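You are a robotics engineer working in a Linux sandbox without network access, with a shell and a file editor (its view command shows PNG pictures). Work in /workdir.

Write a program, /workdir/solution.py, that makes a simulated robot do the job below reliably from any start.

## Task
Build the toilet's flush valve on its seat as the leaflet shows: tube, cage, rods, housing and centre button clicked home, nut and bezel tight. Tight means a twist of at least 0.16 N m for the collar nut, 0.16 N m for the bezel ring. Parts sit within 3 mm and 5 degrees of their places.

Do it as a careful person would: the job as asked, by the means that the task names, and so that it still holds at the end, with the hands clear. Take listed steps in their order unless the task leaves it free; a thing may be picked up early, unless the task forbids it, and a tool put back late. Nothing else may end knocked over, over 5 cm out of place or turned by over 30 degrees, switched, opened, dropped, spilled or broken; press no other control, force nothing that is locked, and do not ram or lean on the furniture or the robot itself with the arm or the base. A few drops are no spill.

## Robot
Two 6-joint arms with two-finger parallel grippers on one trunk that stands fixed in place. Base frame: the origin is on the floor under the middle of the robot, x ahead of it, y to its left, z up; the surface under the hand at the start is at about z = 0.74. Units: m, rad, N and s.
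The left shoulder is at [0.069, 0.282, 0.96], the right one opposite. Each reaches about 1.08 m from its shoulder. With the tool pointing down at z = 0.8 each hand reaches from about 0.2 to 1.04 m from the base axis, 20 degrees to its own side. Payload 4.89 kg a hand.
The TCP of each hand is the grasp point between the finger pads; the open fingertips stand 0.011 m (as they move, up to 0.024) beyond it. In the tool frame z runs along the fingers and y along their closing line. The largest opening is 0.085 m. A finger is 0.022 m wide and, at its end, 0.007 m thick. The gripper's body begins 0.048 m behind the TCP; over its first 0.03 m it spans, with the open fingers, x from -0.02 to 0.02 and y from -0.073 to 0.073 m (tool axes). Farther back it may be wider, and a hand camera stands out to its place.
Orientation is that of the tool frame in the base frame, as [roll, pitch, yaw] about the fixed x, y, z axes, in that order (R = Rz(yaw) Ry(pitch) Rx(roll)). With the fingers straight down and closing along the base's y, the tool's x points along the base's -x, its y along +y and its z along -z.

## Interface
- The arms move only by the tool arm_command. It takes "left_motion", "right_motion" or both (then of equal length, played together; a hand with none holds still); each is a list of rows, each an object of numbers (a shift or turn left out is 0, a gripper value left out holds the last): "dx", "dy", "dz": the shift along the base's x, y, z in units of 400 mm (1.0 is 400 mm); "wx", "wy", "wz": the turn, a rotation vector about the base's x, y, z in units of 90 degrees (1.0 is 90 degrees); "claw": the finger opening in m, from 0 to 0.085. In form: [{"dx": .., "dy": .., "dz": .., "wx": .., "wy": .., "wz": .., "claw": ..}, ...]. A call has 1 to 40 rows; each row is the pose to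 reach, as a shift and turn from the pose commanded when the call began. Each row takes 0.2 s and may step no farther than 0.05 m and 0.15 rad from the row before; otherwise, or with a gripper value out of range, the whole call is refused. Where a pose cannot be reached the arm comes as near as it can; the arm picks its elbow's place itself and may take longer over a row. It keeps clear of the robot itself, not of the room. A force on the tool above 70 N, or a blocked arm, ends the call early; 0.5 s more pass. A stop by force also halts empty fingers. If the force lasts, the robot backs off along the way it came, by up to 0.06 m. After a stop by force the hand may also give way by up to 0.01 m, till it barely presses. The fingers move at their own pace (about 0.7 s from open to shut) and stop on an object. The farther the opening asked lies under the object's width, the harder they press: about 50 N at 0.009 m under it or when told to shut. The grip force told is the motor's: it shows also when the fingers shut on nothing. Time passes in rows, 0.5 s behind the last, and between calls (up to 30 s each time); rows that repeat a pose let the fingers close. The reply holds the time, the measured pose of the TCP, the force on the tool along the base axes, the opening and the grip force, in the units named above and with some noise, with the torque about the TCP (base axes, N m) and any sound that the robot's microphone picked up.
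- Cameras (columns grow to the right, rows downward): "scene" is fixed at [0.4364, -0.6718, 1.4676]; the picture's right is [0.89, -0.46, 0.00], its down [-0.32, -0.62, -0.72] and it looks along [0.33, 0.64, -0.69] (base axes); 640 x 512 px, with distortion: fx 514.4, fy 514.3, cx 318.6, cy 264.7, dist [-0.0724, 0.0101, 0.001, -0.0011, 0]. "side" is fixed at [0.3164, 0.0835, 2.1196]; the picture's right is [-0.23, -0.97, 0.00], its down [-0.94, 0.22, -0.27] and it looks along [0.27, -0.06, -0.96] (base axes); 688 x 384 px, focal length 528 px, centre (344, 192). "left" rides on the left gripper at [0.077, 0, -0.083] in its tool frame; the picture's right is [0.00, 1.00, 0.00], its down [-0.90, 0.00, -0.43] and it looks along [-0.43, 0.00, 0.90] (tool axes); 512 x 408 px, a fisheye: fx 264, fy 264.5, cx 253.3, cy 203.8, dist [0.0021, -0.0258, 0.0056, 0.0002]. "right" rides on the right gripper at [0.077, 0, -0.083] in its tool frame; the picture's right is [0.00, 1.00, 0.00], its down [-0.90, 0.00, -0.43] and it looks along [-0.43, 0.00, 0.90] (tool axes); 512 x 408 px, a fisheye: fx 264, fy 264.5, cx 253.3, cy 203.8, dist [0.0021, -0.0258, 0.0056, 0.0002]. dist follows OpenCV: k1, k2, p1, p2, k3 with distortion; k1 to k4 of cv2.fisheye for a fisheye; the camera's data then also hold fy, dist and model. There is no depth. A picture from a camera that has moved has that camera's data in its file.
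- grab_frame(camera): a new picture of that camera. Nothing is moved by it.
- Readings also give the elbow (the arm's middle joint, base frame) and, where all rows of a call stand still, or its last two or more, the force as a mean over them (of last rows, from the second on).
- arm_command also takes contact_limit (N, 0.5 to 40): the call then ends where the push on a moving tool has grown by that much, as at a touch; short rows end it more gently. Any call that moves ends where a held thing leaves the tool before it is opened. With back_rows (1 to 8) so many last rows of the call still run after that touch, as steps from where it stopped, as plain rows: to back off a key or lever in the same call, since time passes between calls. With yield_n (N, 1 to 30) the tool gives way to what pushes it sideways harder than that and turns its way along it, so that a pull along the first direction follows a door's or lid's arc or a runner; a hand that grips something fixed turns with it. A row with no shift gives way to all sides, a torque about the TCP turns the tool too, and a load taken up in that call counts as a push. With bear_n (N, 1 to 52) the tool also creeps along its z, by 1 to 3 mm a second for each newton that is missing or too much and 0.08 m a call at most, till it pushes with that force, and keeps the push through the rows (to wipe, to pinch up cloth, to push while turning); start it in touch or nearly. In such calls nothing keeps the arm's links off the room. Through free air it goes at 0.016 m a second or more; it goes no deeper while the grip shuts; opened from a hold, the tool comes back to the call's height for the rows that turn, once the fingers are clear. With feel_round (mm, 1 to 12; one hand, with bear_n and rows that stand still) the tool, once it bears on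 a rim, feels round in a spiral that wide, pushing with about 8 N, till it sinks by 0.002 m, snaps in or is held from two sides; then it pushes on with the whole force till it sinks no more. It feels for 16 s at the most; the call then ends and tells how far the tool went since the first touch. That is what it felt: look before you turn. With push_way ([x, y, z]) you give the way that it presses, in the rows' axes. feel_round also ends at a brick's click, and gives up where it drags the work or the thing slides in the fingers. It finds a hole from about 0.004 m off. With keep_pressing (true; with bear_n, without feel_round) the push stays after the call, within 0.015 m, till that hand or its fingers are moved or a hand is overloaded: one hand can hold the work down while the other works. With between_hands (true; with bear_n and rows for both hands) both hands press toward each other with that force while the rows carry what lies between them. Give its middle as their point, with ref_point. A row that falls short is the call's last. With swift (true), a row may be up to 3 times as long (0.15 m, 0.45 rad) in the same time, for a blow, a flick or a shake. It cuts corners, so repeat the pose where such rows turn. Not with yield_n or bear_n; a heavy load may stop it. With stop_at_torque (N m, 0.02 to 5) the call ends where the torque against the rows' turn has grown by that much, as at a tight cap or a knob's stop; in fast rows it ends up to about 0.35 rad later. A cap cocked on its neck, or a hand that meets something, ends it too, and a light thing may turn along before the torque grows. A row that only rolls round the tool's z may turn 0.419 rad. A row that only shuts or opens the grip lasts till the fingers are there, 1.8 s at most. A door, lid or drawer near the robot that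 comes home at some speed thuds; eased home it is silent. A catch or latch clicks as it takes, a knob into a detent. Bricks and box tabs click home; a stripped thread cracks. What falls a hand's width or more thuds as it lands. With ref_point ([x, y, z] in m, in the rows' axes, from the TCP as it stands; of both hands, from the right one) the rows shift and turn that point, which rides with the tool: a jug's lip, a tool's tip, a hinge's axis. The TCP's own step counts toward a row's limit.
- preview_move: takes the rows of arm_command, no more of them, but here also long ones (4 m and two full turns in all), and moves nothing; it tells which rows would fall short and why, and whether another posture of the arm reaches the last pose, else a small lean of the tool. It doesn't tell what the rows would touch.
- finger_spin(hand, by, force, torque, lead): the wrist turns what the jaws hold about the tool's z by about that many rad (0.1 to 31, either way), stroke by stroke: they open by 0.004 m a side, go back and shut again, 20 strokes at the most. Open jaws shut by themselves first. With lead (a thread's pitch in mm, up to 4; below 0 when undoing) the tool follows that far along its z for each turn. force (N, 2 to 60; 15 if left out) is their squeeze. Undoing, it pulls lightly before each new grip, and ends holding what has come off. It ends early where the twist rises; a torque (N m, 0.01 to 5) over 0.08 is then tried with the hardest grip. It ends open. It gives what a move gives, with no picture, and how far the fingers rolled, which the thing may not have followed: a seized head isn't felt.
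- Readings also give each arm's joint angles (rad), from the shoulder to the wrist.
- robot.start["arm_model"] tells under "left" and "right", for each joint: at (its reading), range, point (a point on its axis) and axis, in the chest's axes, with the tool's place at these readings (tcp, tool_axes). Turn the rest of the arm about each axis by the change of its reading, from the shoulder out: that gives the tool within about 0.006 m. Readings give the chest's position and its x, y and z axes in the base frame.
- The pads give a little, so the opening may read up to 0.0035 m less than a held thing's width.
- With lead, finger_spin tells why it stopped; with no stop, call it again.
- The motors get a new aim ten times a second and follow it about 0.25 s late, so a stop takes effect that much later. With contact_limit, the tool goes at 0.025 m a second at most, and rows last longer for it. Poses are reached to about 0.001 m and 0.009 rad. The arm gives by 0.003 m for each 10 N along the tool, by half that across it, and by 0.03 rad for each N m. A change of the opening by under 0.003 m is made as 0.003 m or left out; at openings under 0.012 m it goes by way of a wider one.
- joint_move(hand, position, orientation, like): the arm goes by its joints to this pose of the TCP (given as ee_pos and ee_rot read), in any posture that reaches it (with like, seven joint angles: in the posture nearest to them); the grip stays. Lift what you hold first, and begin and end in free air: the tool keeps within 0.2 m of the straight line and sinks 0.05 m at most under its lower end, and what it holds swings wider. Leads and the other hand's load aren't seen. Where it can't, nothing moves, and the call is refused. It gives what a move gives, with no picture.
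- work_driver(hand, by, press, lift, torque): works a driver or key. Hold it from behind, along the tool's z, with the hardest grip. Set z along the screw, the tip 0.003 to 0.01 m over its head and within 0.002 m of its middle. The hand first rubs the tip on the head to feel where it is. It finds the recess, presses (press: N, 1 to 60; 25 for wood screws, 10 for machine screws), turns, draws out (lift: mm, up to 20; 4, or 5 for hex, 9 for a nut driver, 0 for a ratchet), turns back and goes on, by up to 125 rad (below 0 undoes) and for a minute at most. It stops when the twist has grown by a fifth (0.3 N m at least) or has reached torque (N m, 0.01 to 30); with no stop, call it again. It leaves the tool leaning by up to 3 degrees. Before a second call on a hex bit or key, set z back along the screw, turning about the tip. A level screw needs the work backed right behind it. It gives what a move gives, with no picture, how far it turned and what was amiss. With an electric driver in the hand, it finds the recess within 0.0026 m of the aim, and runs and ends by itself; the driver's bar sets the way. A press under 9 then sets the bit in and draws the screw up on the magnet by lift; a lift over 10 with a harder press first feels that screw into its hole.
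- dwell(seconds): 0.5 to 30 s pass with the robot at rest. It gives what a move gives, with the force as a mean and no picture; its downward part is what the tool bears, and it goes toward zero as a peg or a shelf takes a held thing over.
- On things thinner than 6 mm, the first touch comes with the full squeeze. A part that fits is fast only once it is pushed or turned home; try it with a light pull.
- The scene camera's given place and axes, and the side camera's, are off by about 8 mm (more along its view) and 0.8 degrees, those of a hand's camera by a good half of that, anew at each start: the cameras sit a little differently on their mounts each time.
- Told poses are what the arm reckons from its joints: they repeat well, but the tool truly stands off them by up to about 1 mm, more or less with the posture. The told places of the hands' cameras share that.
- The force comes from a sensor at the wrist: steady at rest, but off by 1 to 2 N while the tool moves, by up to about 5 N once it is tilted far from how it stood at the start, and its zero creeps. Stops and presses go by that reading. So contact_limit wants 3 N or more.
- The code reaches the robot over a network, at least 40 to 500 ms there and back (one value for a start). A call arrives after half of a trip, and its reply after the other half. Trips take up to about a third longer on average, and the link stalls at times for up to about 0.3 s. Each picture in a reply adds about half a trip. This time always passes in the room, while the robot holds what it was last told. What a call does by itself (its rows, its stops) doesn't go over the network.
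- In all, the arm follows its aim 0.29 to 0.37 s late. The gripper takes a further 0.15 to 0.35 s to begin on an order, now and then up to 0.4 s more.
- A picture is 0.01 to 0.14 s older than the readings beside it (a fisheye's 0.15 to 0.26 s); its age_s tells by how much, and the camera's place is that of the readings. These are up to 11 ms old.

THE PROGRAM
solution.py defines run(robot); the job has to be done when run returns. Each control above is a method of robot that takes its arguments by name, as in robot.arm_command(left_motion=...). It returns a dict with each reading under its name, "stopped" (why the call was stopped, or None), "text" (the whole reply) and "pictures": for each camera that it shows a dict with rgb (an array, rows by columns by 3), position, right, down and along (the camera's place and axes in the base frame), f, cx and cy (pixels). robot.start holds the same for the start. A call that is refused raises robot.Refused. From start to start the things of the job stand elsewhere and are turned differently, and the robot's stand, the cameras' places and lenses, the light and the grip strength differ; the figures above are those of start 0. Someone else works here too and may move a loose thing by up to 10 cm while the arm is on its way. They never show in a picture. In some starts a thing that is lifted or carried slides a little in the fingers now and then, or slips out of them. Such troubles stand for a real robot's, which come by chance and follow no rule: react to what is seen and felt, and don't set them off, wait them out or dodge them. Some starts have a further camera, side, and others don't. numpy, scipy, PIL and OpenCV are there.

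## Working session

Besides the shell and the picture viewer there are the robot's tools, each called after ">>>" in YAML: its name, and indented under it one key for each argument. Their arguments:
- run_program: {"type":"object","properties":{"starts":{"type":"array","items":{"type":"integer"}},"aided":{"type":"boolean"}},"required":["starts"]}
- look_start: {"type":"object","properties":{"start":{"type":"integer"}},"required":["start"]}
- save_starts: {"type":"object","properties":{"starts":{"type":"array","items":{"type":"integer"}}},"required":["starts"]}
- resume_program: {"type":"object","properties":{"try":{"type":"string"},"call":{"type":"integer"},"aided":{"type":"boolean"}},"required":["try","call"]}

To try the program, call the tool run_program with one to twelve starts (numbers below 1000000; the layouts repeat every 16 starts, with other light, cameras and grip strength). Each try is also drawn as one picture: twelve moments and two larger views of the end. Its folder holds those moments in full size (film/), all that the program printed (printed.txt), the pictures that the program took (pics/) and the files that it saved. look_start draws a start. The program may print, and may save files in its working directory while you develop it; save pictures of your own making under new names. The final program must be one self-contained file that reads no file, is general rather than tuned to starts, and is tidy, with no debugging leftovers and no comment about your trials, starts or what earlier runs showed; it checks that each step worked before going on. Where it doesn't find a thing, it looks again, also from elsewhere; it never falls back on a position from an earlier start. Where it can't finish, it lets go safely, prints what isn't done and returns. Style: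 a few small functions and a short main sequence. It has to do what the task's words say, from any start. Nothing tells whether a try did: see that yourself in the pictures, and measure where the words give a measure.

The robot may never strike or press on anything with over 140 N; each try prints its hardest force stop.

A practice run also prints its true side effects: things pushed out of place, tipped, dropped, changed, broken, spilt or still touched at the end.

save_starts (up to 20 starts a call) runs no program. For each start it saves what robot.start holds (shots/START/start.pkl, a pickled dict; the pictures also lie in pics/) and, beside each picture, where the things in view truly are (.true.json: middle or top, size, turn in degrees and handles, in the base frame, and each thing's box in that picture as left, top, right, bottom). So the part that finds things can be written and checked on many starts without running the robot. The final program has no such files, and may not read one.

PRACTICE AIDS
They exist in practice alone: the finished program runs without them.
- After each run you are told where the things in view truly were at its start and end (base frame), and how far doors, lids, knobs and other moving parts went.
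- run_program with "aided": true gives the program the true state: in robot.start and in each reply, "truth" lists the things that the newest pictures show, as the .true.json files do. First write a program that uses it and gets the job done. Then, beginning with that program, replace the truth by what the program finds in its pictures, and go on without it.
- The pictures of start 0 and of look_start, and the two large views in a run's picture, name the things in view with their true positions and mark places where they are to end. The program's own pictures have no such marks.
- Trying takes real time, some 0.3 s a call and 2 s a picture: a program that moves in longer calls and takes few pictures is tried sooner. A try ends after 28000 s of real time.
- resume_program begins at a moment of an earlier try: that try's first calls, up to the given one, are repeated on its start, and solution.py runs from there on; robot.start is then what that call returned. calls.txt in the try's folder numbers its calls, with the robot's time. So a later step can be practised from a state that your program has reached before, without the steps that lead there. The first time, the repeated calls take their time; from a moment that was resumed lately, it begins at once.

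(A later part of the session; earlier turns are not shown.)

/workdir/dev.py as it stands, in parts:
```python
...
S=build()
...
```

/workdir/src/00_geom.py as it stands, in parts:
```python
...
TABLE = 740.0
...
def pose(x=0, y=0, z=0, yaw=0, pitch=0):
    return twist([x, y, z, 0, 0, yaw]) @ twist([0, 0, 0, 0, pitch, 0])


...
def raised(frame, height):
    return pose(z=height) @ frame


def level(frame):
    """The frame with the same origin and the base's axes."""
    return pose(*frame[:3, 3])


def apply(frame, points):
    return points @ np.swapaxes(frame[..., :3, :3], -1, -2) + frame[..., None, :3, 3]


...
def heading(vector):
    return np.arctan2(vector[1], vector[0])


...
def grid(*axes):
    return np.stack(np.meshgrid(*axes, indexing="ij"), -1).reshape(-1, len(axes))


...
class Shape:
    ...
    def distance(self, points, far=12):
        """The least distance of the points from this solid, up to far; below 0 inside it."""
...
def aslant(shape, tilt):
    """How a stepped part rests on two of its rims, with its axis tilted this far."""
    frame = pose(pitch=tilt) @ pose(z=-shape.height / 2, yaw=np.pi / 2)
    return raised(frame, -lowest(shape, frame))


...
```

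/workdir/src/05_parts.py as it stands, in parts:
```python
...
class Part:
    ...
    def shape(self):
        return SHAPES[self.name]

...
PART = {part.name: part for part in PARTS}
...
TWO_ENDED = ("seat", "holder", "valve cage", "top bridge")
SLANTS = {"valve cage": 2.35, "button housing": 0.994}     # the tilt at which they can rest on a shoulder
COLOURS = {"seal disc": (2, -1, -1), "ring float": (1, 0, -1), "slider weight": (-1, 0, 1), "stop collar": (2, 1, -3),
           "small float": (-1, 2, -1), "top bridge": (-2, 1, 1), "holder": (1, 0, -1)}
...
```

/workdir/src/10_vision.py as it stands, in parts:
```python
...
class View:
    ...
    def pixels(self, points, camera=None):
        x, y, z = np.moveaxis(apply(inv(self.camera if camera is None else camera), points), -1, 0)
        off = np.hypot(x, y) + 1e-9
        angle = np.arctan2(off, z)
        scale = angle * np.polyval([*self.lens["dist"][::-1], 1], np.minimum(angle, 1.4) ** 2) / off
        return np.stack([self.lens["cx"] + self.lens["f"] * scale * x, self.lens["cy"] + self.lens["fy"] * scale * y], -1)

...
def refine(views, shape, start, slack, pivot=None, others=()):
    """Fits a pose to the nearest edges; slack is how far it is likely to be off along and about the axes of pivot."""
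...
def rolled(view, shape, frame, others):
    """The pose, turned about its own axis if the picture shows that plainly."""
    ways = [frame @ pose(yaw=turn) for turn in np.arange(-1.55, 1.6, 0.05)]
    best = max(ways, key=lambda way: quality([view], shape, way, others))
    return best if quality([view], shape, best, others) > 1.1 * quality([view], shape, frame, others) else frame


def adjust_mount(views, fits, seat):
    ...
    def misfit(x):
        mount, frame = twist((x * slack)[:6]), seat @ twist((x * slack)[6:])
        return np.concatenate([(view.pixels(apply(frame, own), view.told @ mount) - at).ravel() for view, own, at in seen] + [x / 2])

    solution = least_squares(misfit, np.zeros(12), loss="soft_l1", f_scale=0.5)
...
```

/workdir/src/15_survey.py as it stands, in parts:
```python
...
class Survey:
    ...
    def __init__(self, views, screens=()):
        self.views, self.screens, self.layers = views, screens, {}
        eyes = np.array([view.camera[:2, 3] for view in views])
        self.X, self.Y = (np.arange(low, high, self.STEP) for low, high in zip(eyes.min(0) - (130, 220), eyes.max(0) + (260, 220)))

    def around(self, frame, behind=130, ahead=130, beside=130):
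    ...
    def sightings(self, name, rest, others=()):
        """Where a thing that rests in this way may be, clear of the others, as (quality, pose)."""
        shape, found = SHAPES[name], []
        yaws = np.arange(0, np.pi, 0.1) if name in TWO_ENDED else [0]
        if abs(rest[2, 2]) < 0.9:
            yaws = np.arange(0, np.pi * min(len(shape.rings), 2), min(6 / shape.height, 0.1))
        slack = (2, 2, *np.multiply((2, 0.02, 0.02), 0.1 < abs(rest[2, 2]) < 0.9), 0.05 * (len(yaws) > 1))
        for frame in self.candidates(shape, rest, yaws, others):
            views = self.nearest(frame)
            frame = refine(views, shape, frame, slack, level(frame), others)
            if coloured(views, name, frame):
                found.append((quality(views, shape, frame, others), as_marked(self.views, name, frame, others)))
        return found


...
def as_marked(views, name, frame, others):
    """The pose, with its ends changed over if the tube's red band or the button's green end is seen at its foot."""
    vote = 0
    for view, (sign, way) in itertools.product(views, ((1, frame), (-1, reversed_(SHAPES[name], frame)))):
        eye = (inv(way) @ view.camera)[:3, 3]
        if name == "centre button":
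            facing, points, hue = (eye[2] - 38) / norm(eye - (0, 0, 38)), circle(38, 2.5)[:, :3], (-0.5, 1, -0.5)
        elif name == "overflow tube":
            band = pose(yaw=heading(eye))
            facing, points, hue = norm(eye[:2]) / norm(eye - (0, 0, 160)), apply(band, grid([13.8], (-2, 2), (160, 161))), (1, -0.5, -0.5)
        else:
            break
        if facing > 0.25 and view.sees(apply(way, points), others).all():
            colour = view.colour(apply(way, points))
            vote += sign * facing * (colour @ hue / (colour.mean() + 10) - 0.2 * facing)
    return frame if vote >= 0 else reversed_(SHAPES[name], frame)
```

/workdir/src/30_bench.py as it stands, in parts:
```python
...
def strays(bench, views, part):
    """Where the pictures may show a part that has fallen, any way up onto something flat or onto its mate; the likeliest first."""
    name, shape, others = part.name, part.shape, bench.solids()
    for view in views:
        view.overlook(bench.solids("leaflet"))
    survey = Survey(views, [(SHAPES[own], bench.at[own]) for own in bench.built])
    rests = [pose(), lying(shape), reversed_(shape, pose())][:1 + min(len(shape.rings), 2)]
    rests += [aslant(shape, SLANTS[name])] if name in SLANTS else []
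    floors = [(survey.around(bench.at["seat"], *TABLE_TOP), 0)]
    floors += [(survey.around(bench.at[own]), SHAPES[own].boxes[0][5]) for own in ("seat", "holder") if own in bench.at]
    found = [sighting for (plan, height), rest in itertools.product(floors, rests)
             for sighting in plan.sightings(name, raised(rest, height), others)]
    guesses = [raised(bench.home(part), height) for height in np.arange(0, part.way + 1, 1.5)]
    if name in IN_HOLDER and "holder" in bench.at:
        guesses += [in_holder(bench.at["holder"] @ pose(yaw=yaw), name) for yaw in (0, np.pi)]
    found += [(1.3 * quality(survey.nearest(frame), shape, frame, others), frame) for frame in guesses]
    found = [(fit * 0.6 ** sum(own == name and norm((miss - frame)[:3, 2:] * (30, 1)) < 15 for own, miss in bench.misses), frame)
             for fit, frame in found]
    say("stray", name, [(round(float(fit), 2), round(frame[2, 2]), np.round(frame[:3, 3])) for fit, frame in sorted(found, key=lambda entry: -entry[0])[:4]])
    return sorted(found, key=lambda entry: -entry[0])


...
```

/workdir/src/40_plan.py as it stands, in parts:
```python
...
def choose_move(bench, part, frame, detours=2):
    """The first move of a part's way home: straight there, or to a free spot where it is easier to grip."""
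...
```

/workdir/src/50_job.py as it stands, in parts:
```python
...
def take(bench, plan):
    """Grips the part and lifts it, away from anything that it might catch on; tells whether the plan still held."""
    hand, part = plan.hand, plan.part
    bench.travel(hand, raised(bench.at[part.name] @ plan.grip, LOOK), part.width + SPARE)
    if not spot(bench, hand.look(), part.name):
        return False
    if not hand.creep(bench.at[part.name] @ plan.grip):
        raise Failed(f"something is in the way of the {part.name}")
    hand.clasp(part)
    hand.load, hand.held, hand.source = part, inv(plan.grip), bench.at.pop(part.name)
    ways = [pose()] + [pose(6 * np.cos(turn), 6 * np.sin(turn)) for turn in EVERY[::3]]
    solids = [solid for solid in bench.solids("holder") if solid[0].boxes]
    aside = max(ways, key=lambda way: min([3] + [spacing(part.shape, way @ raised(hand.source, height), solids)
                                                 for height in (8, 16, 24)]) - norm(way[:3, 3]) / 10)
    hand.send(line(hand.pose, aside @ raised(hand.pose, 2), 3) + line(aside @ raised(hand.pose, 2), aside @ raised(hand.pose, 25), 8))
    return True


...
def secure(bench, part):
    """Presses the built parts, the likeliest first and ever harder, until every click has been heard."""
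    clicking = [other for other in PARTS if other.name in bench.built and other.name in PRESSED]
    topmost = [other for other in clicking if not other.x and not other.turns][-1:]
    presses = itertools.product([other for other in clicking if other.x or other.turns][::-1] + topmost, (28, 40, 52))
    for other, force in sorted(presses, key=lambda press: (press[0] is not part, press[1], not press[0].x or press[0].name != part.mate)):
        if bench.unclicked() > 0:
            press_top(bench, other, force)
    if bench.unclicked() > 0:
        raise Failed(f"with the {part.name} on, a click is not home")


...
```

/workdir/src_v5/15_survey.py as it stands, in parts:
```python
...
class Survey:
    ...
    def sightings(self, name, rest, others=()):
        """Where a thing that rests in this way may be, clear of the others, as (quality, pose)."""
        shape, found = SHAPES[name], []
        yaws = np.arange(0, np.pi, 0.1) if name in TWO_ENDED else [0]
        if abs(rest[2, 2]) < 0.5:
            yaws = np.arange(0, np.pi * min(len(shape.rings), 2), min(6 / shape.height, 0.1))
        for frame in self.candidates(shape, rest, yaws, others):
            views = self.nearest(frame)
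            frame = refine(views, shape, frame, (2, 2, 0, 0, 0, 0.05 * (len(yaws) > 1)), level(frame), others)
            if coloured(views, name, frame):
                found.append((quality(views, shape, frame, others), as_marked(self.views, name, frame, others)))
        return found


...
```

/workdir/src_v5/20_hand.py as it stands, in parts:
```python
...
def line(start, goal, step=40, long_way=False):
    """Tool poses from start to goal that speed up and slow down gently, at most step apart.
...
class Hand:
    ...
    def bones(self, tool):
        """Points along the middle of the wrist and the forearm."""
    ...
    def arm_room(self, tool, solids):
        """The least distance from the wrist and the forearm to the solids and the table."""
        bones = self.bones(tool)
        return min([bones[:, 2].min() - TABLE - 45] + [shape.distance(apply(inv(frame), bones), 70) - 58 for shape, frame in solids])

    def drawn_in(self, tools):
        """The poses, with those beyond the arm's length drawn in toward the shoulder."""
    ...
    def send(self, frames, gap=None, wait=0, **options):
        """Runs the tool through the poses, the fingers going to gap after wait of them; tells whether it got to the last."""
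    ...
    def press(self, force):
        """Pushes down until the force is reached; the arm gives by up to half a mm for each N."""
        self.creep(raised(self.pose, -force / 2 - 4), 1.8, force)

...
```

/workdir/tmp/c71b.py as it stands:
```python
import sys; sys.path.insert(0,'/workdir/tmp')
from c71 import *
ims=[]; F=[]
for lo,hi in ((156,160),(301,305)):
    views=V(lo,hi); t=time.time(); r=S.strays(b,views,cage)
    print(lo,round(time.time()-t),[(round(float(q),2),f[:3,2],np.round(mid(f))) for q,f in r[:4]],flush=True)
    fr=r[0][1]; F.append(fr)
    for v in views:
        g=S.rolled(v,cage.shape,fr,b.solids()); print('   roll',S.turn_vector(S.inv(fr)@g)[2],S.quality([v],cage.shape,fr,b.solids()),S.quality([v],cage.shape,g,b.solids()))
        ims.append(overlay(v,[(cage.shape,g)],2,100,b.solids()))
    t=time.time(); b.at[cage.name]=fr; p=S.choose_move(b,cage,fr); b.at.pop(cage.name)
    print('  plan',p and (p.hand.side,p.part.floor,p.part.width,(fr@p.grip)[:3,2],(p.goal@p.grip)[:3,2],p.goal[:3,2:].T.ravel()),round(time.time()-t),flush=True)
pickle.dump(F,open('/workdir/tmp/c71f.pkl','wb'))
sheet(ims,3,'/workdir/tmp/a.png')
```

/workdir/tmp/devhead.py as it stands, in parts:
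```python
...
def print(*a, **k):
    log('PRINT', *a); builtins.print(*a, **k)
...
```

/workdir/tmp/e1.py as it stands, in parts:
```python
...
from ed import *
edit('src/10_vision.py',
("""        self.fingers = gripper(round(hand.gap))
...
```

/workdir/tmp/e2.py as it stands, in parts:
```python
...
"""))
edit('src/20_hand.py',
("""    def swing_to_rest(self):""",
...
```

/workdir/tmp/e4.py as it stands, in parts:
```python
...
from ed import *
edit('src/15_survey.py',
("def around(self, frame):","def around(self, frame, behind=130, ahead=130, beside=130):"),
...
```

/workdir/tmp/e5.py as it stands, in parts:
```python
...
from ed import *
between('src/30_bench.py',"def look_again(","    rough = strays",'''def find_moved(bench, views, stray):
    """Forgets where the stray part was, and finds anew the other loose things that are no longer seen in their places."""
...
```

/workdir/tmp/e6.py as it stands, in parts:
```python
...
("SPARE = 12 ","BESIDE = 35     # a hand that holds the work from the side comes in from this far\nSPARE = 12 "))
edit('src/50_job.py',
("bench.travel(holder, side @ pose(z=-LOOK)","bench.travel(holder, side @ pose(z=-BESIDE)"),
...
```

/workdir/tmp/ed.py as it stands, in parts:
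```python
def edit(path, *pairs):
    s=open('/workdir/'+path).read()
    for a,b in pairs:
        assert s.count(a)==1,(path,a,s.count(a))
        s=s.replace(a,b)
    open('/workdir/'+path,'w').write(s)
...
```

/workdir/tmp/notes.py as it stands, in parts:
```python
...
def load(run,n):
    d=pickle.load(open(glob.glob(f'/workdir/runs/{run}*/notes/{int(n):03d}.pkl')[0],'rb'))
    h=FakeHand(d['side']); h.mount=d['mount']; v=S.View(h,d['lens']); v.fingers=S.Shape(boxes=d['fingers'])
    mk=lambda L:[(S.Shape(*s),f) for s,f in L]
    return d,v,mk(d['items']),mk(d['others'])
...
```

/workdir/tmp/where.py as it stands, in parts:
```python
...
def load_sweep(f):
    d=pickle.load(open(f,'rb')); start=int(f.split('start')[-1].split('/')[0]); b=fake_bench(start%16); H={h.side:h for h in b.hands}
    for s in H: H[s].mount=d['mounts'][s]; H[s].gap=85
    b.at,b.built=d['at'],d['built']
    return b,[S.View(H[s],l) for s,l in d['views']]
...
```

```bash
cd /workdir && python - <<'E'
import sys; sys.path.insert(0,'tmp')
from ed import *
edit('src/05_parts.py',('''SLANTS = {"valve cage": 2.35, "button housing": 0.994}     # the tilt at which they can rest on a shoulder
''','''CAGE_SLANT = 2.35     # the tilt at which the cage rests on its neck and shoulder
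'''))
edit('src/30_bench.py',
("[aslant(shape, SLANTS[name])] if name in SLANTS else []",'[aslant(shape, CAGE_SLANT)] if name == "valve cage" else []'),
('"""Where the pictures may show a part that has fallen, any way up onto something flat or onto its mate; the likeliest first."""',
 '"""Where a part may have fallen, any way up onto something flat or onto its mate; the likeliest first."""'))
edit('src/15_survey.py',
("""        slack = (2, 2, *np.multiply((2, 0.02, 0.02), 0.1 < abs(rest[2, 2]) < 0.9), 0.05 * (len(yaws) > 1))
""",""),
("""        if abs(rest[2, 2]) < 0.9:
""","""        tipped = abs(rest[2, 2]) < 0.9
        if tipped:
"""),
("""frame, slack, level(frame), others)
""","""frame, (2, 2, 0, 0, 0, 0.05 * (len(yaws) > 1)), level(frame), others)
            if tipped and name == "valve cage":
                frame = rolled(views[0], shape, frame, others)
                frame = refine(views, shape, frame, (2, 2, 2, 0.02, 0.02, 0.05), level(frame), others)
"""),
("""        self.X, self.Y = (np.arange(low, high, self.STEP) for low, high in zip(eyes.min(0) - (130, 220), eyes.max(0) + (260, 220)))
""","""        corners = eyes.min(0) - (130, 220), eyes.max(0) + (260, 220)
        self.X, self.Y = (np.arange(low, high, self.STEP) for low, high in zip(*corners))
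"""),
("""            band = pose(yaw=heading(eye))
            facing, points, hue = norm(eye[:2]) / norm(eye - (0, 0, 160)), apply(band, grid([13.8], (-2, 2), (160, 161))), (1, -0.5, -0.5)
""","""            band = apply(pose(yaw=heading(eye)), grid([13.8], (-2, 2), (160, 161)))
            facing, points, hue = norm(eye[:2]) / norm(eye - (0, 0, 160)), band, (1, -0.5, -0.5)
"""))
edit('src/10_vision.py',
("""        return np.concatenate([(view.pixels(apply(frame, own), view.told @ mount) - at).ravel() for view, own, at in seen] + [x / 2])
""","""        errors = [(view.pixels(apply(frame, own), view.told @ mount) - at).ravel() for view, own, at in seen]
        return np.concatenate(errors + [x / 2])
"""))
edit('src/20_hand.py',
("""        return min([bones[:, 2].min() - TABLE - 45] + [shape.distance(apply(inv(frame), bones), 70) - 58 for shape, frame in solids])
""","""        return min([bones[:, 2].min() - TABLE - 45]
                   + [shape.distance(apply(inv(frame), bones), 70) - 58 for shape, frame in solids])
"""))
edit('src/50_job.py',
("""    hand.send(line(hand.pose, aside @ raised(hand.pose, 2), 3) + line(aside @ raised(hand.pose, 2), aside @ raised(hand.pose, 25), 8))
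""","""    free = aside @ raised(hand.pose, 2)
    hand.send(line(hand.pose, free, 3) + line(free, raised(free, 23), 8))
"""),
("""    for other, force in sorted(presses, key=lambda press: (press[0] is not part, press[1], not press[0].x or press[0].name != part.mate)):
""","""    rod = PART[part.mate] if part.mate in PART and PART[part.mate].x else None
    for other, force in sorted(presses, key=lambda press: (press[0] is not part, press[1], press[0] is not rod)):
"""))
E
sed -i 's/S.SLANTS/{}/' tmp/*.py
cat > tmp/c5b.py <<'E'
import sys; sys.path.insert(0,'/workdir'); sys.path.insert(0,'/workdir/tmp')
from where import *
np.set_printoptions(suppress=True,precision=2,linewidth=200)
S.say=lambda *a:None
cage=S.PART['valve cage']
for f in sys.argv[1:]:
    b,views=load_sweep('/workdir/runs/'+f); b.at.pop('valve cage',None); t=time.time()
    b.places=pickle.load(open(sorted(glob.glob('/workdir/runs/'+f.split('/')[0]+'/state_*.pkl'))[0],'rb'))['places']
    r=S.strays(b,views,cage); fr=r[0][1]; b.at[cage.name]=fr; p=S.choose_move(b,cage,fr)
    print(f,round(time.time()-t),[(round(float(q),2),round(g[2,2],2),np.round(g[:3,3])) for q,g in r[:3]],'plan',p and (p.hand.side,p.part.floor,(fr@p.grip)[:3,1],(fr@p.grip)[:3,2],p.goal[:3,2]),flush=True)
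E
(python tmp/c5b.py 033_start5/sweep_176.pkl 033_start8/sweep_160.pkl > tmp/o1.txt 2>&1 &); python tmp/smoke.py 031_start48 031_start55 027_start20 2>&1; python tmp/c71b.py 2>&1 | grep -v roll; sleep 30; cat tmp/o1.txt
```

```text
031_start48 seat 0.66 [-6.21  2.93] missing [] differ [] 23
031_start55 seat 0.67 [-1.5  -3.61] missing [] differ [] 22
027_start20 seat 0.58 [-3.07 -2.55] missing [] differ [] 23
156 109 [(0.44, array([0.97, 0.25, 0.  ]), array([686., 301., 783.])), (0.23, array([-0.97, -0.25, -0.  ]), array([665., 296., 782.])), (0.11, array([-0.97, -0.23,  0.01]), array([675., 305., 782.])), (0.08, array([ 0.22, -0.68, -0.7 ]), array([682., 283., 786.]))]
  plan ('left', 27, 81.2, array([-0.4 , -0.06, -0.91]), array([-0.46, -0.79, -0.41]), array([  0.  ,   0.  ,   1.  , 648.08, 522.36, 740.  ])) 0
301 103 [(0.22, array([ 0.63,  0.35, -0.7 ]), array([665., 293., 787.])), (0.13, array([ 0.64,  0.31, -0.71]), array([669., 303., 786.])), (0.12, array([0., 0., 1.]), array([720.,  50., 901.])), (0.11, array([ 0.35,  0.62, -0.7 ]), array([657., 315., 786.]))]
  plan ('left', 62, 81.2, array([-0.17, -0.04, -0.98]), array([-0.57, -0.41, -0.71]), array([ -1.  ,   0.  ,   0.  , 694.08, 522.36, 780.6 ])) 0
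033_start5/sweep_176.pkl 185 [(0.46, np.float64(-0.0), array([504., 281., 783.])), (0.26, np.float64(0.0), array([433., 279., 783.])), (0.26, np.float64(0.0), array([491., 280., 783.]))] plan ('left', 27, array([-0.02,  1.  ,  0.04]), array([ 0.57,  0.05, -0.82]), array([0., 0., 1.]))
```

```bash
cd /workdir && python tmp/mkfinal.py && python -c "import solution" && cp solution.py tmp/final_034.py && grep -n -i -E "\bdev|debug|trial|start [0-9]|open\(|pickle" solution.py; diff tmp/final_032.py solution.py | grep -c '^[<>]'
```

```text
undefined set()
unused {'run', '__add__', '_', '__init__'}
1516 lines; longest 130 over 130: 0
66
```

>>> run_program:
  starts: [74,75,76,77,78,79,80,81,82,83]

```text
start 74: the program ran to its end; ended at 1596 s after 487 calls; force stops 0; side effects: none; picture: runs/034_start74/film.png
truly, at the start (base frame, m): seal disc middle [0.752, -0.117, 0.752], turned -47.0 degrees; ring float middle [0.506, 0.053, 0.755], turned 107.0 degrees; stop collar middle [0.583, 0.141, 0.748], turned 69.0 degrees; small float middle [0.816, 0.081, 0.756], turned -111.0 degrees; slider weight middle [0.525, 0.205, 0.751], turned -83.0 degrees; top bridge middle [0.505, -0.159, 0.745], turned -117.0 degrees; ring button middle [0.64, -0.247, 0.754], turned 33.0 degrees; overflow tube middle [0.696, 0.269, 0.83], turned -85.0 degrees; valve cage middle [0.696, 0.075, 0.786], turned 109.0 degrees; guide rod middle [0.7, 0.221, 0.787], turned -85.0 degrees; guide rod middle [0.704, 0.18, 0.787], turned -85.0 degrees; collar nut middle [0.597, -0.409, 0.746], turned 7.0 degrees; button housing middle [0.643, -0.333, 0.756], turned -32.0 degrees; centre button middle [0.486, -0.299, 0.75], turned -39.0 degrees; bezel ring middle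 [0.599, -0.543, 0.747], turned 97.0 degrees; parts holder middle [0.7, 0.227, 0.751], turned -85.0 degrees
truly, at the end (base frame, m): seal disc middle [0.62, -0.1, 0.796], turned -47.0 degrees; ring float middle [0.62, -0.101, 0.823], turned 126.0 degrees; stop collar middle [0.62, -0.063, 0.875], turned 9.0 degrees; small float middle [0.62, -0.063, 0.899], turned -171.0 degrees; slider weight middle [0.62, -0.137, 0.878], turned -53.0 degrees; top bridge middle [0.619, -0.1, 0.931], turned -90.0 degrees; ring button middle [0.62, -0.101, 0.98], turned 43.0 degrees; overflow tube middle [0.62, -0.1, 0.878], turned -119.0 degrees; valve cage middle [0.62, -0.1, 0.829], turned -90.0 degrees; guide rod middle [0.62, -0.137, 0.899], turned -1.0 degrees; guide rod middle [0.62, -0.063, 0.899], turned -61.0 degrees; collar nut middle [0.62, -0.1, 0.942], turned 79.0 degrees; button housing middle [0.62, -0.1, 0.966], turned -15.0 degrees; centre button middle [0.62, -0.1, 0.985], turned -50.0 degrees; bezel ring middle [0.62, -0.1, 0.978], turned 145.0 degrees
Trying again: the seal disc is not where it was.
Trying again: the valve cage slipped out of the fingers.
Trying again: the first rod slipped out of the fingers.
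The valve is built.

start 75: the program ran to its end; ended at 1468 s after 451 calls; force stops 0; side effects: none; picture: runs/034_start75/film.png
truly, at the start (base frame, m): seal disc middle [0.659, 0.17, 0.752], turned 40.0 degrees; ring float middle [0.421, 0.284, 0.755], turned 50.0 degrees; stop collar middle [0.422, 0.143, 0.748], turned -24.0 degrees; small float middle [0.73, 0.029, 0.756], turned -52.0 degrees; slider weight middle [0.502, 0.111, 0.751], turned 167.0 degrees; top bridge middle [0.486, -0.273, 0.745], turned -108.0 degrees; ring button middle [0.43, -0.445, 0.754], turned 33.0 degrees; overflow tube middle [0.547, 0.287, 0.83], turned -95.0 degrees; valve cage middle [0.695, -0.093, 0.786], turned 5.0 degrees; guide rod middle [0.543, 0.239, 0.787], turned -95.0 degrees; guide rod middle [0.54, 0.197, 0.787], turned -95.0 degrees; collar nut middle [0.645, -0.228, 0.746], turned -8.0 degrees; button housing middle [0.458, -0.053, 0.756], turned 11.0 degrees; centre button middle [0.393, -0.255, 0.75], turned 18.0 degrees; bezel ring middle [0.738, -0.244, 0.747], turned 171.0 degrees; parts holder middle [0.544, 0.245, 0.751], turned -95.0 degrees
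truly, at the end (base frame, m): seal disc middle [0.57, -0.05, 0.796], turned 34.0 degrees; ring float middle [0.569, -0.05, 0.823], turned 54.0 degrees; stop collar middle [0.57, -0.013, 0.875], turned -84.0 degrees; small float middle [0.569, -0.013, 0.899], turned -165.0 degrees; slider weight middle [0.571, -0.086, 0.878], turned -163.0 degrees; top bridge middle [0.57, -0.05, 0.931], turned -90.0 degrees; ring button middle [0.57, -0.05, 0.98], turned 94.0 degrees; overflow tube middle [0.57, -0.05, 0.878], turned -113.0 degrees; valve cage middle [0.57, -0.05, 0.829], turned 91.0 degrees; guide rod middle [0.571, -0.087, 0.899], turned -61.0 degrees; guide rod middle [0.569, -0.013, 0.899], turned 164.0 degrees; collar nut middle [0.57, -0.05, 0.942], turned 54.0 degrees; button housing middle [0.57, -0.05, 0.966], turned 9.0 degrees; centre button middle [0.57, -0.05, 0.985], turned -64.0 degrees; bezel ring middle [0.57, -0.05, 0.978], turned -144.0 degrees; parts holder middle [0.544, 0.245, 0.751], turned -95.0 degrees
Trying again: the small float slipped out of the fingers.
Trying again: the small float slipped out of the fingers.
Trying again: the centre button slipped out of the fingers.
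The valve is built.

start 76: the program ran to its end; ended at 2230 s after 658 calls; force stops 1, the hardest at 84 N; side effects: none; picture: runs/034_start76/film.png
truly, at the start (base frame, m): seal disc middle [0.816, -0.055, 0.752], turned 158.0 degrees; ring float middle [0.51, -0.11, 0.755], turned -124.0 degrees; stop collar middle [0.592, 0.211, 0.748], turned -54.0 degrees; small float middle [0.786, 0.328, 0.756], turned -50.0 degrees; slider weight middle [0.573, 0.279, 0.751], turned -83.0 degrees; top bridge middle [0.569, -0.004, 0.745], turned -84.0 degrees; ring button middle [0.699, -0.434, 0.754], turned 52.0 degrees; overflow tube middle [0.721, 0.156, 0.83], turned -120.0 degrees; valve cage middle [0.827, 0.178, 0.786], turned -96.0 degrees; guide rod middle [0.697, 0.115, 0.787], turned -120.0 degrees; guide rod middle [0.676, 0.078, 0.787], turned -120.0 degrees; collar nut middle [0.542, -0.344, 0.746], turned 29.0 degrees; button housing middle [0.664, -0.27, 0.756], turned -25.0 degrees; centre button middle [0.572, -0.219, 0.75], turned 106.0 degrees; bezel ring middle [0.791, -0.188, 0.747], turned 32.0 degrees; parts holder middle [0.7, 0.12, 0.751], turned -120.0 degrees
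truly, at the end (base frame, m): seal disc middle [0.67, -0.101, 0.8], turned 145.0 degrees; ring float middle [0.67, -0.101, 0.827], turned 100.0 degrees; stop collar middle [0.669, -0.063, 0.875], turned -113.0 degrees; small float middle [0.669, -0.061, 0.899], turned -124.0 degrees; slider weight middle [0.67, -0.137, 0.878], turned -9.0 degrees; top bridge middle [0.669, -0.096, 0.938], turned -89.0 degrees; ring button middle [0.699, -0.434, 0.754], turned 52.0 degrees; overflow tube middle [0.67, -0.099, 0.882], turned -148.0 degrees; valve cage middle [0.67, -0.1, 0.829], turned -89.0 degrees; guide rod middle [0.671, -0.137, 0.899], turned -75.0 degrees; guide rod middle [0.669, -0.061, 0.899], turned 132.0 degrees; collar nut middle [0.67, -0.096, 0.952], turned -146.0 degrees; button housing middle [0.664, -0.27, 0.756], turned -25.0 degrees; centre button middle [0.572, -0.219, 0.75], turned 106.0 degrees; bezel ring middle [0.791, -0.188, 0.747], turned 32.0 degrees
Trying again: the small float was not gripped.
Trying again: the collar nut slipped out of the fingers.
The collar nut slides past its thread: turning it over.
Trying again: the collar nut slipped out of the fingers.
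Trying again: the collar nut is not where it was.
Trying again: the collar nut cannot be gripped where it is.
Trying again: the right hand did not get where it had to.
Trying again: the collar nut was not found.
Trying again: the collar nut was not found.
Trying again: the collar nut is not where it was.
Trying again: the collar nut was not found.
Stopped: the collar nut could not be fitted. Not done: collar nut, button housing, ring button, centre button, bezel ring.

start 77: the program ran to its end; ended at 1293 s after 375 calls; force stops 0; side effects: none; picture: runs/034_start77/film.png
truly, at the start (base frame, m): seal disc middle [0.843, 0.237, 0.752], turned -83.0 degrees; ring float middle [0.653, 0.115, 0.755], turned -169.0 degrees; stop collar middle [0.551, 0.335, 0.748], turned -99.0 degrees; small float middle [0.822, 0.359, 0.756], turned 14.0 degrees; slider weight middle [0.828, 0.042, 0.751], turned -105.0 degrees; top bridge middle [0.531, -0.435, 0.745], turned -123.0 degrees; ring button middle [0.799, -0.297, 0.754], turned 61.0 degrees; overflow tube middle [0.614, 0.32, 0.83], turned -65.0 degrees; valve cage middle [0.527, -0.053, 0.786], turned 30.0 degrees; guide rod middle [0.635, 0.276, 0.787], turned -65.0 degrees; guide rod middle [0.653, 0.238, 0.787], turned -65.0 degrees; collar nut middle [0.775, -0.053, 0.746], turned -100.0 degrees; button housing middle [0.61, -0.303, 0.756], turned -5.0 degrees; centre button middle [0.641, -0.484, 0.75], turned 147.0 degrees; bezel ring middle [0.686, -0.21, 0.747], turned 167.0 degrees; parts holder middle [0.632, 0.282, 0.751], turned -65.0 degrees
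truly, at the end (base frame, m): seal disc middle [0.67, -0.05, 0.796], turned -105.0 degrees; ring float middle [0.67, -0.051, 0.823], turned -150.0 degrees; stop collar middle [0.671, -0.013, 0.875], turned -175.0 degrees; small float middle [0.671, -0.013, 0.899], turned -61.0 degrees; slider weight middle [0.67, -0.086, 0.878], turned -16.0 degrees; top bridge middle [0.67, -0.05, 0.931], turned -92.0 degrees; ring button middle [0.67, -0.05, 0.98], turned 74.0 degrees; overflow tube middle [0.67, -0.05, 0.878], turned -101.0 degrees; valve cage middle [0.67, -0.05, 0.829], turned 89.0 degrees; guide rod middle [0.669, -0.087, 0.899], turned 14.0 degrees; guide rod middle [0.671, -0.013, 0.899], turned -106.0 degrees; collar nut middle [0.67, -0.05, 0.942], turned -72.0 degrees; button housing middle [0.67, -0.05, 0.966], turned 7.0 degrees; centre button middle [0.67, -0.05, 0.985], turned -66.0 degrees; bezel ring middle [0.67, -0.05, 0.978], turned -175.0 degrees; parts holder middle [0.632, 0.282, 0.751], turned -65.0 degrees
The valve is built.

start 78: the program ran to its end; ended at 1454 s after 422 calls; force stops 0; side effects: none; picture: runs/034_start78/film.png
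truly, at the start (base frame, m): seal disc middle [0.575, 0.012, 0.752], turned -89.0 degrees; ring float middle [0.613, 0.17, 0.755], turned 58.0 degrees; stop collar middle [0.646, 0.002, 0.748], turned 145.0 degrees; small float middle [0.626, 0.322, 0.756], turned 14.0 degrees; slider weight middle [0.657, 0.257, 0.751], turned -59.0 degrees; top bridge middle [0.8, -0.146, 0.745], turned -1.0 degrees; ring button middle [0.743, -0.265, 0.754], turned -81.0 degrees; overflow tube middle [0.74, 0.289, 0.83], turned -70.0 degrees; valve cage middle [0.893, 0.28, 0.786], turned -115.0 degrees; guide rod middle [0.757, 0.244, 0.787], turned -70.0 degrees; guide rod middle [0.772, 0.205, 0.787], turned -70.0 degrees; collar nut middle [0.574, -0.231, 0.746], turned -40.0 degrees; button housing middle [0.658, -0.136, 0.756], turned 180.0 degrees; centre button middle [0.642, -0.322, 0.75], turned -118.0 degrees; bezel ring middle [0.838, 0.026, 0.747], turned -46.0 degrees; parts holder middle [0.755, 0.25, 0.751], turned -70.0 degrees
truly, at the end (base frame, m): seal disc middle [0.72, -0.001, 0.796], turned -67.0 degrees; ring float middle [0.721, 0.0, 0.823], turned -110.0 degrees; stop collar middle [0.719, 0.037, 0.875], turned 71.0 degrees; small float middle [0.72, 0.037, 0.899], turned -61.0 degrees; slider weight middle [0.721, -0.036, 0.878], turned 16.0 degrees; top bridge middle [0.72, 0.0, 0.931], turned 90.0 degrees; ring button middle [0.72, -0.001, 0.98], turned -50.0 degrees; overflow tube middle [0.72, -0.001, 0.878], turned -85.0 degrees; valve cage middle [0.72, 0.0, 0.829], turned -89.0 degrees; guide rod middle [0.721, -0.037, 0.899], turned 24.0 degrees; guide rod middle [0.719, 0.037, 0.899], turned -99.0 degrees; collar nut middle [0.72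, -0.001, 0.942], turned 25.0 degrees; button housing middle [0.72, -0.001, 0.966], turned 178.0 degrees; centre button middle [0.72, -0.001, 0.985], turned -61.0 degrees; bezel ring middle [0.72, -0.001, 0.978], turned -54.0 degrees
Trying again: the ring float slipped out of the fingers.
Trying again: the valve cage is not where it was.
The valve is built.

start 79: the program ran to its end; ended at 1315 s after 357 calls; force stops 0; side effects: none; picture: runs/034_start79/film.png
truly, at the start (base frame, m): seal disc middle [0.444, 0.18, 0.752], turned -158.0 degrees; ring float middle [0.529, 0.339, 0.755], turned -20.0 degrees; stop collar middle [0.498, 0.028, 0.748], turned -39.0 degrees; small float middle [0.544, 0.237, 0.756], turned -165.0 degrees; slider weight middle [0.528, 0.132, 0.751], turned 84.0 degrees; top bridge middle [0.741, -0.073, 0.745], turned -114.0 degrees; ring button middle [0.482, -0.3, 0.754], turned 167.0 degrees; overflow tube middle [0.702, 0.315, 0.83], turned -109.0 degrees; valve cage middle [0.724, 0.101, 0.786], turned 177.0 degrees; guide rod middle [0.686, 0.27, 0.787], turned -109.0 degrees; guide rod middle [0.672, 0.23, 0.787], turned -109.0 degrees; collar nut middle [0.415, -0.181, 0.746], turned 146.0 degrees; button housing middle [0.623, -0.164, 0.756], turned -112.0 degrees; centre button middle [0.438, -0.009, 0.75], turned 51.0 degrees; bezel ring middle [0.505, -0.205, 0.747], turned 13.0 degrees; parts holder middle [0.688, 0.275, 0.751], turned -109.0 degrees
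truly, at the end (base frame, m): seal disc middle [0.57, 0.0, 0.796], turned -149.0 degrees; ring float middle [0.57, 0.0, 0.823], turned 18.0 degrees; stop collar middle [0.57, 0.037, 0.875], turned -113.0 degrees; small float middle [0.57, 0.037, 0.899], turned 120.0 degrees; slider weight middle [0.57, -0.037, 0.878], turned -78.0 degrees; top bridge middle [0.57, 0.0, 0.931], turned -91.0 degrees; ring button middle [0.569, 0.0, 0.98], turned -153.0 degrees; overflow tube middle [0.57, 0.0, 0.878], turned -120.0 degrees; valve cage middle [0.57, 0.0, 0.829], turned 90.0 degrees; guide rod middle [0.57, -0.037, 0.899], turned -32.0 degrees; guide rod middle [0.57, 0.037, 0.899], turned 150.0 degrees; collar nut middle [0.57, 0.0, 0.942], turned -156.0 degrees; button housing middle [0.57, 0.0, 0.966], turned -96.0 degrees; centre button middle [0.57, 0.0, 0.985], turned 46.0 degrees; bezel ring middle [0.57, 0.0, 0.978], turned 38.0 degrees
The valve is built.

start 80: the program ran to its end; ended at 1277 s after 369 calls; force stops 0; side effects: none; picture: runs/034_start80/film.png
truly, at the start (base frame, m): seal disc middle [0.607, 0.266, 0.752], turned -152.0 degrees; ring float middle [0.705, 0.381, 0.755], turned -63.0 degrees; stop collar middle [0.716, 0.216, 0.748], turned -1.0 degrees; small float middle [0.727, 0.297, 0.756], turned -145.0 degrees; slider weight middle [0.921, -0.013, 0.751], turned -13.0 degrees; top bridge middle [0.654, -0.363, 0.745], turned -90.0 degrees; ring button middle [0.699, -0.199, 0.754], turned -159.0 degrees; overflow tube middle [0.854, 0.23, 0.83], turned -118.0 degrees; valve cage middle [0.592, -0.041, 0.786], turned -168.0 degrees; guide rod middle [0.832, 0.188, 0.787], turned -118.0 degrees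; guide rod middle [0.812, 0.151, 0.787], turned -118.0 degrees; collar nut middle [0.556, -0.288, 0.746], turned 149.0 degrees; button housing middle [0.906, -0.25, 0.756], turned 161.0 degrees; centre button middle [0.928, -0.168, 0.75], turned 60.0 degrees; bezel ring middle [0.849, -0.133, 0.747], turned 38.0 degrees; parts holder middle [0.835, 0.193, 0.751], turned -118.0 degrees
truly, at the end (base frame, m): seal disc middle [0.72, -0.05, 0.796], turned -171.0 degrees; ring float middle [0.72, -0.05, 0.823], turned -36.0 degrees; stop collar middle [0.72, -0.013, 0.875], turned -76.0 degrees; small float middle [0.72, -0.013, 0.899], turned 137.0 degrees; slider weight middle [0.72, -0.087, 0.878], turned -10.0 degrees; top bridge middle [0.72, -0.05, 0.931], turned 91.0 degrees; ring button middle [0.72, -0.051, 0.98], turned -163.0 degrees; overflow tube middle [0.72, -0.05, 0.878], turned -141.0 degrees; valve cage middle [0.72, -0.05, 0.829], turned -90.0 degrees; guide rod middle [0.72, -0.087, 0.899], turned -30.0 degrees; guide rod middle [0.72, -0.013, 0.899], turned 150.0 degrees; collar nut middle [0.72, -0.05, 0.942], turned -149.0 degrees; button housing middle [0.72, -0.05, 0.966], turned 174.0 degrees; centre button middle [0.72, -0.05, 0.985], turned 131.0 degrees; bezel ring middle [0.72, -0.05, 0.978], turned 46.0 degrees
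The valve is built.

start 81: the program ran to its end; ended at 1409 s after 414 calls; force stops 0; side effects: none; picture: runs/034_start81/film.png
truly, at the start (base frame, m): seal disc middle [0.469, 0.324, 0.752], turned 92.0 degrees; ring float middle [0.659, 0.191, 0.755], turned -168.0 degrees; stop collar middle [0.85, 0.345, 0.748], turned 127.0 degrees; small float middle [0.673, 0.292, 0.756], turned 114.0 degrees; slider weight middle [0.488, 0.445, 0.751], turned -157.0 degrees; top bridge middle [0.502, -0.018, 0.745], turned 137.0 degrees; ring button middle [0.422, -0.248, 0.754], turned 174.0 degrees; overflow tube middle [0.582, 0.476, 0.83], turned -74.0 degrees; valve cage middle [0.569, 0.296, 0.786], turned -89.0 degrees; guide rod middle [0.595, 0.43, 0.787], turned -74.0 degrees; guide rod middle [0.607, 0.39, 0.787], turned -74.0 degrees; collar nut middle [0.45, 0.206, 0.746], turned -108.0 degrees; button housing middle [0.663, 0.093, 0.756], turned 82.0 degrees; centre button middle [0.4, -0.041, 0.75], turned -23.0 degrees; bezel ring middle [0.571, -0.124, 0.747], turned -161.0 degrees; parts holder middle [0.593, 0.436, 0.751], turned -74.0 degrees
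truly, at the end (base frame, m): seal disc middle [0.571, 0.1, 0.796], turned 88.0 degrees; ring float middle [0.571, 0.1, 0.823], turned 144.0 degrees; stop collar middle [0.57, 0.137, 0.875], turned 52.0 degrees; small float middle [0.57, 0.137, 0.899], turned 43.0 degrees; slider weight middle [0.571, 0.063, 0.878], turned -97.0 degrees; top bridge middle [0.57, 0.1, 0.931], turned 90.0 degrees; ring button middle [0.571, 0.1, 0.98], turned -155.0 degrees; overflow tube middle [0.571, 0.1, 0.878], turned -96.0 degrees; valve cage middle [0.57, 0.1, 0.829], turned -89.0 degrees; guide rod middle [0.57, 0.063, 0.899], turned -15.0 degrees; guide rod middle [0.57, 0.137, 0.899], turned 164.0 degrees; collar nut middle [0.571, 0.1, 0.942], turned -119.0 degrees; button housing middle [0.571, 0.1, 0.966], turned -51.0 degrees; centre button middle [0.571, 0.1, 0.985], turned -44.0 degrees; bezel ring middle [0.571, 0.1, 0.978], turned -138.0 degrees; parts holder middle [0.593, 0.436, 0.751], turned -74.0 degrees
Trying again: the small float is not where it was.
The valve is built.

start 82: the program ran to its end; ended at 1278 s after 380 calls; force stops 0; side effects: none; picture: runs/034_start82/film.png
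truly, at the start (base frame, m): seal disc middle [0.527, 0.156, 0.752], turned -96.0 degrees; ring float middle [0.504, 0.047, 0.755], turned 36.0 degrees; stop collar middle [0.531, 0.281, 0.748], turned 165.0 degrees; small float middle [0.748, 0.289, 0.756], turned -94.0 degrees; slider weight middle [0.461, 0.293, 0.751], turned 76.0 degrees; top bridge middle [0.481, -0.163, 0.745], turned 65.0 degrees; ring button middle [0.586, -0.221, 0.754], turned 97.0 degrees; overflow tube middle [0.629, 0.316, 0.83], turned -96.0 degrees; valve cage middle [0.529, 0.406, 0.786], turned 5.0 degrees; guide rod middle [0.624, 0.268, 0.787], turned -96.0 degrees; guide rod middle [0.62, 0.226, 0.787], turned -96.0 degrees; collar nut middle [0.692, -0.191, 0.746], turned 117.0 degrees; button housing middle [0.746, -0.341, 0.756], turned -17.0 degrees; centre button middle [0.723, -0.024, 0.75], turned -51.0 degrees; bezel ring middle [0.736, 0.091, 0.747], turned -86.0 degrees; parts holder middle [0.624, 0.274, 0.751], turned -96.0 degrees
truly, at the end (base frame, m): seal disc middle [0.62, 0.0, 0.796], turned -103.0 degrees; ring float middle [0.62, -0.001, 0.823], turned -120.0 degrees; stop collar middle [0.62, 0.037, 0.875], turned 91.0 degrees; small float middle [0.621, 0.037, 0.899], turned -168.0 degrees; slider weight middle [0.62, -0.037, 0.878], turned 107.0 degrees; top bridge middle [0.62, 0.0, 0.931], turned 89.0 degrees; ring button middle [0.62, 0.0, 0.98], turned 117.0 degrees; overflow tube middle [0.62, 0.0, 0.878], turned -129.0 degrees; valve cage middle [0.62, 0.0, 0.829], turned -90.0 degrees; guide rod middle [0.62, -0.037, 0.899], turned -14.0 degrees; guide rod middle [0.62, 0.037, 0.899], turned 151.0 degrees; collar nut middle [0.62, 0.0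, 0.942], turned 164.0 degrees; button housing middle [0.62, 0.0, 0.966], turned 5.0 degrees; centre button middle [0.62, 0.0, 0.985], turned -68.0 degrees; bezel ring middle [0.62, 0.0, 0.978], turned -100.0 degrees; parts holder middle [0.624, 0.274, 0.751], turned -96.0 degrees
The valve is built.

start 83: the program ran to its end; ended at 1904 s after 564 calls; force stops 0; side effects: none; picture: runs/034_start83/film.png
truly, at the start (base frame, m): seal disc middle [0.549, -0.04, 0.752], turned -158.0 degrees; ring float middle [0.718, 0.287, 0.755], turned -103.0 degrees; stop collar middle [0.551, 0.28, 0.748], turned -79.0 degrees; small float middle [0.504, 0.352, 0.756], turned -31.0 degrees; slider weight middle [0.799, 0.266, 0.751], turned -178.0 degrees; top bridge middle [0.736, -0.287, 0.745], turned -42.0 degrees; ring button middle [0.537, -0.191, 0.754], turned -44.0 degrees; overflow tube middle [0.785, 0.446, 0.83], turned -86.0 degrees; valve cage middle [0.54, 0.133, 0.786], turned 91.0 degrees; guide rod middle [0.789, 0.398, 0.787], turned -86.0 degrees; guide rod middle [0.792, 0.356, 0.787], turned -86.0 degrees; collar nut middle [0.771, 0.001, 0.746], turned -144.0 degrees; button housing middle [0.824, 0.167, 0.756], turned -165.0 degrees; centre button middle [0.796, -0.066, 0.75], turned -161.0 degrees; bezel ring middle [0.643, -0.166, 0.747], turned -13.0 degrees; parts holder middle [0.788, 0.404, 0.751], turned -86.0 degrees
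truly, at the end (base frame, m): seal disc middle [0.67, 0.1, 0.796], turned -150.0 degrees; ring float middle [0.671, 0.1, 0.823], turned -173.0 degrees; stop collar middle [0.67, 0.137, 0.875], turned -175.0 degrees; small float middle [0.67, 0.137, 0.899], turned -121.0 degrees; slider weight middle [0.67, 0.064, 0.878], turned -104.0 degrees; top bridge middle [0.67, 0.1, 0.931], turned 90.0 degrees; ring button middle [0.671, 0.1, 0.98], turned -33.0 degrees; overflow tube middle [0.67, 0.1, 0.878], turned -121.0 degrees; valve cage middle [0.67, 0.1, 0.829], turned 90.0 degrees; guide rod middle [0.67, 0.063, 0.899], turned -15.0 degrees; guide rod middle [0.67, 0.137, 0.899], turned 150.0 degrees; collar nut middle [0.67, 0.1, 0.942], turned -100.0 degrees; button housing middle [0.67, 0.1, 0.966], turned -107.0 degrees; centre button middle [0.67, 0.1, 0.985], turned -64.0 degrees; bezel ring middle [0.67, 0.1, 0.978], turned 10.0 degrees
Trying again: the valve cage is not where it was.
Trying again: the button housing slipped out of the fingers.
Trying again: the button housing slipped out of the fingers.
Trying again: the button housing is not where it was.
Trying again: the button housing is not where it was.
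The valve is built.
```

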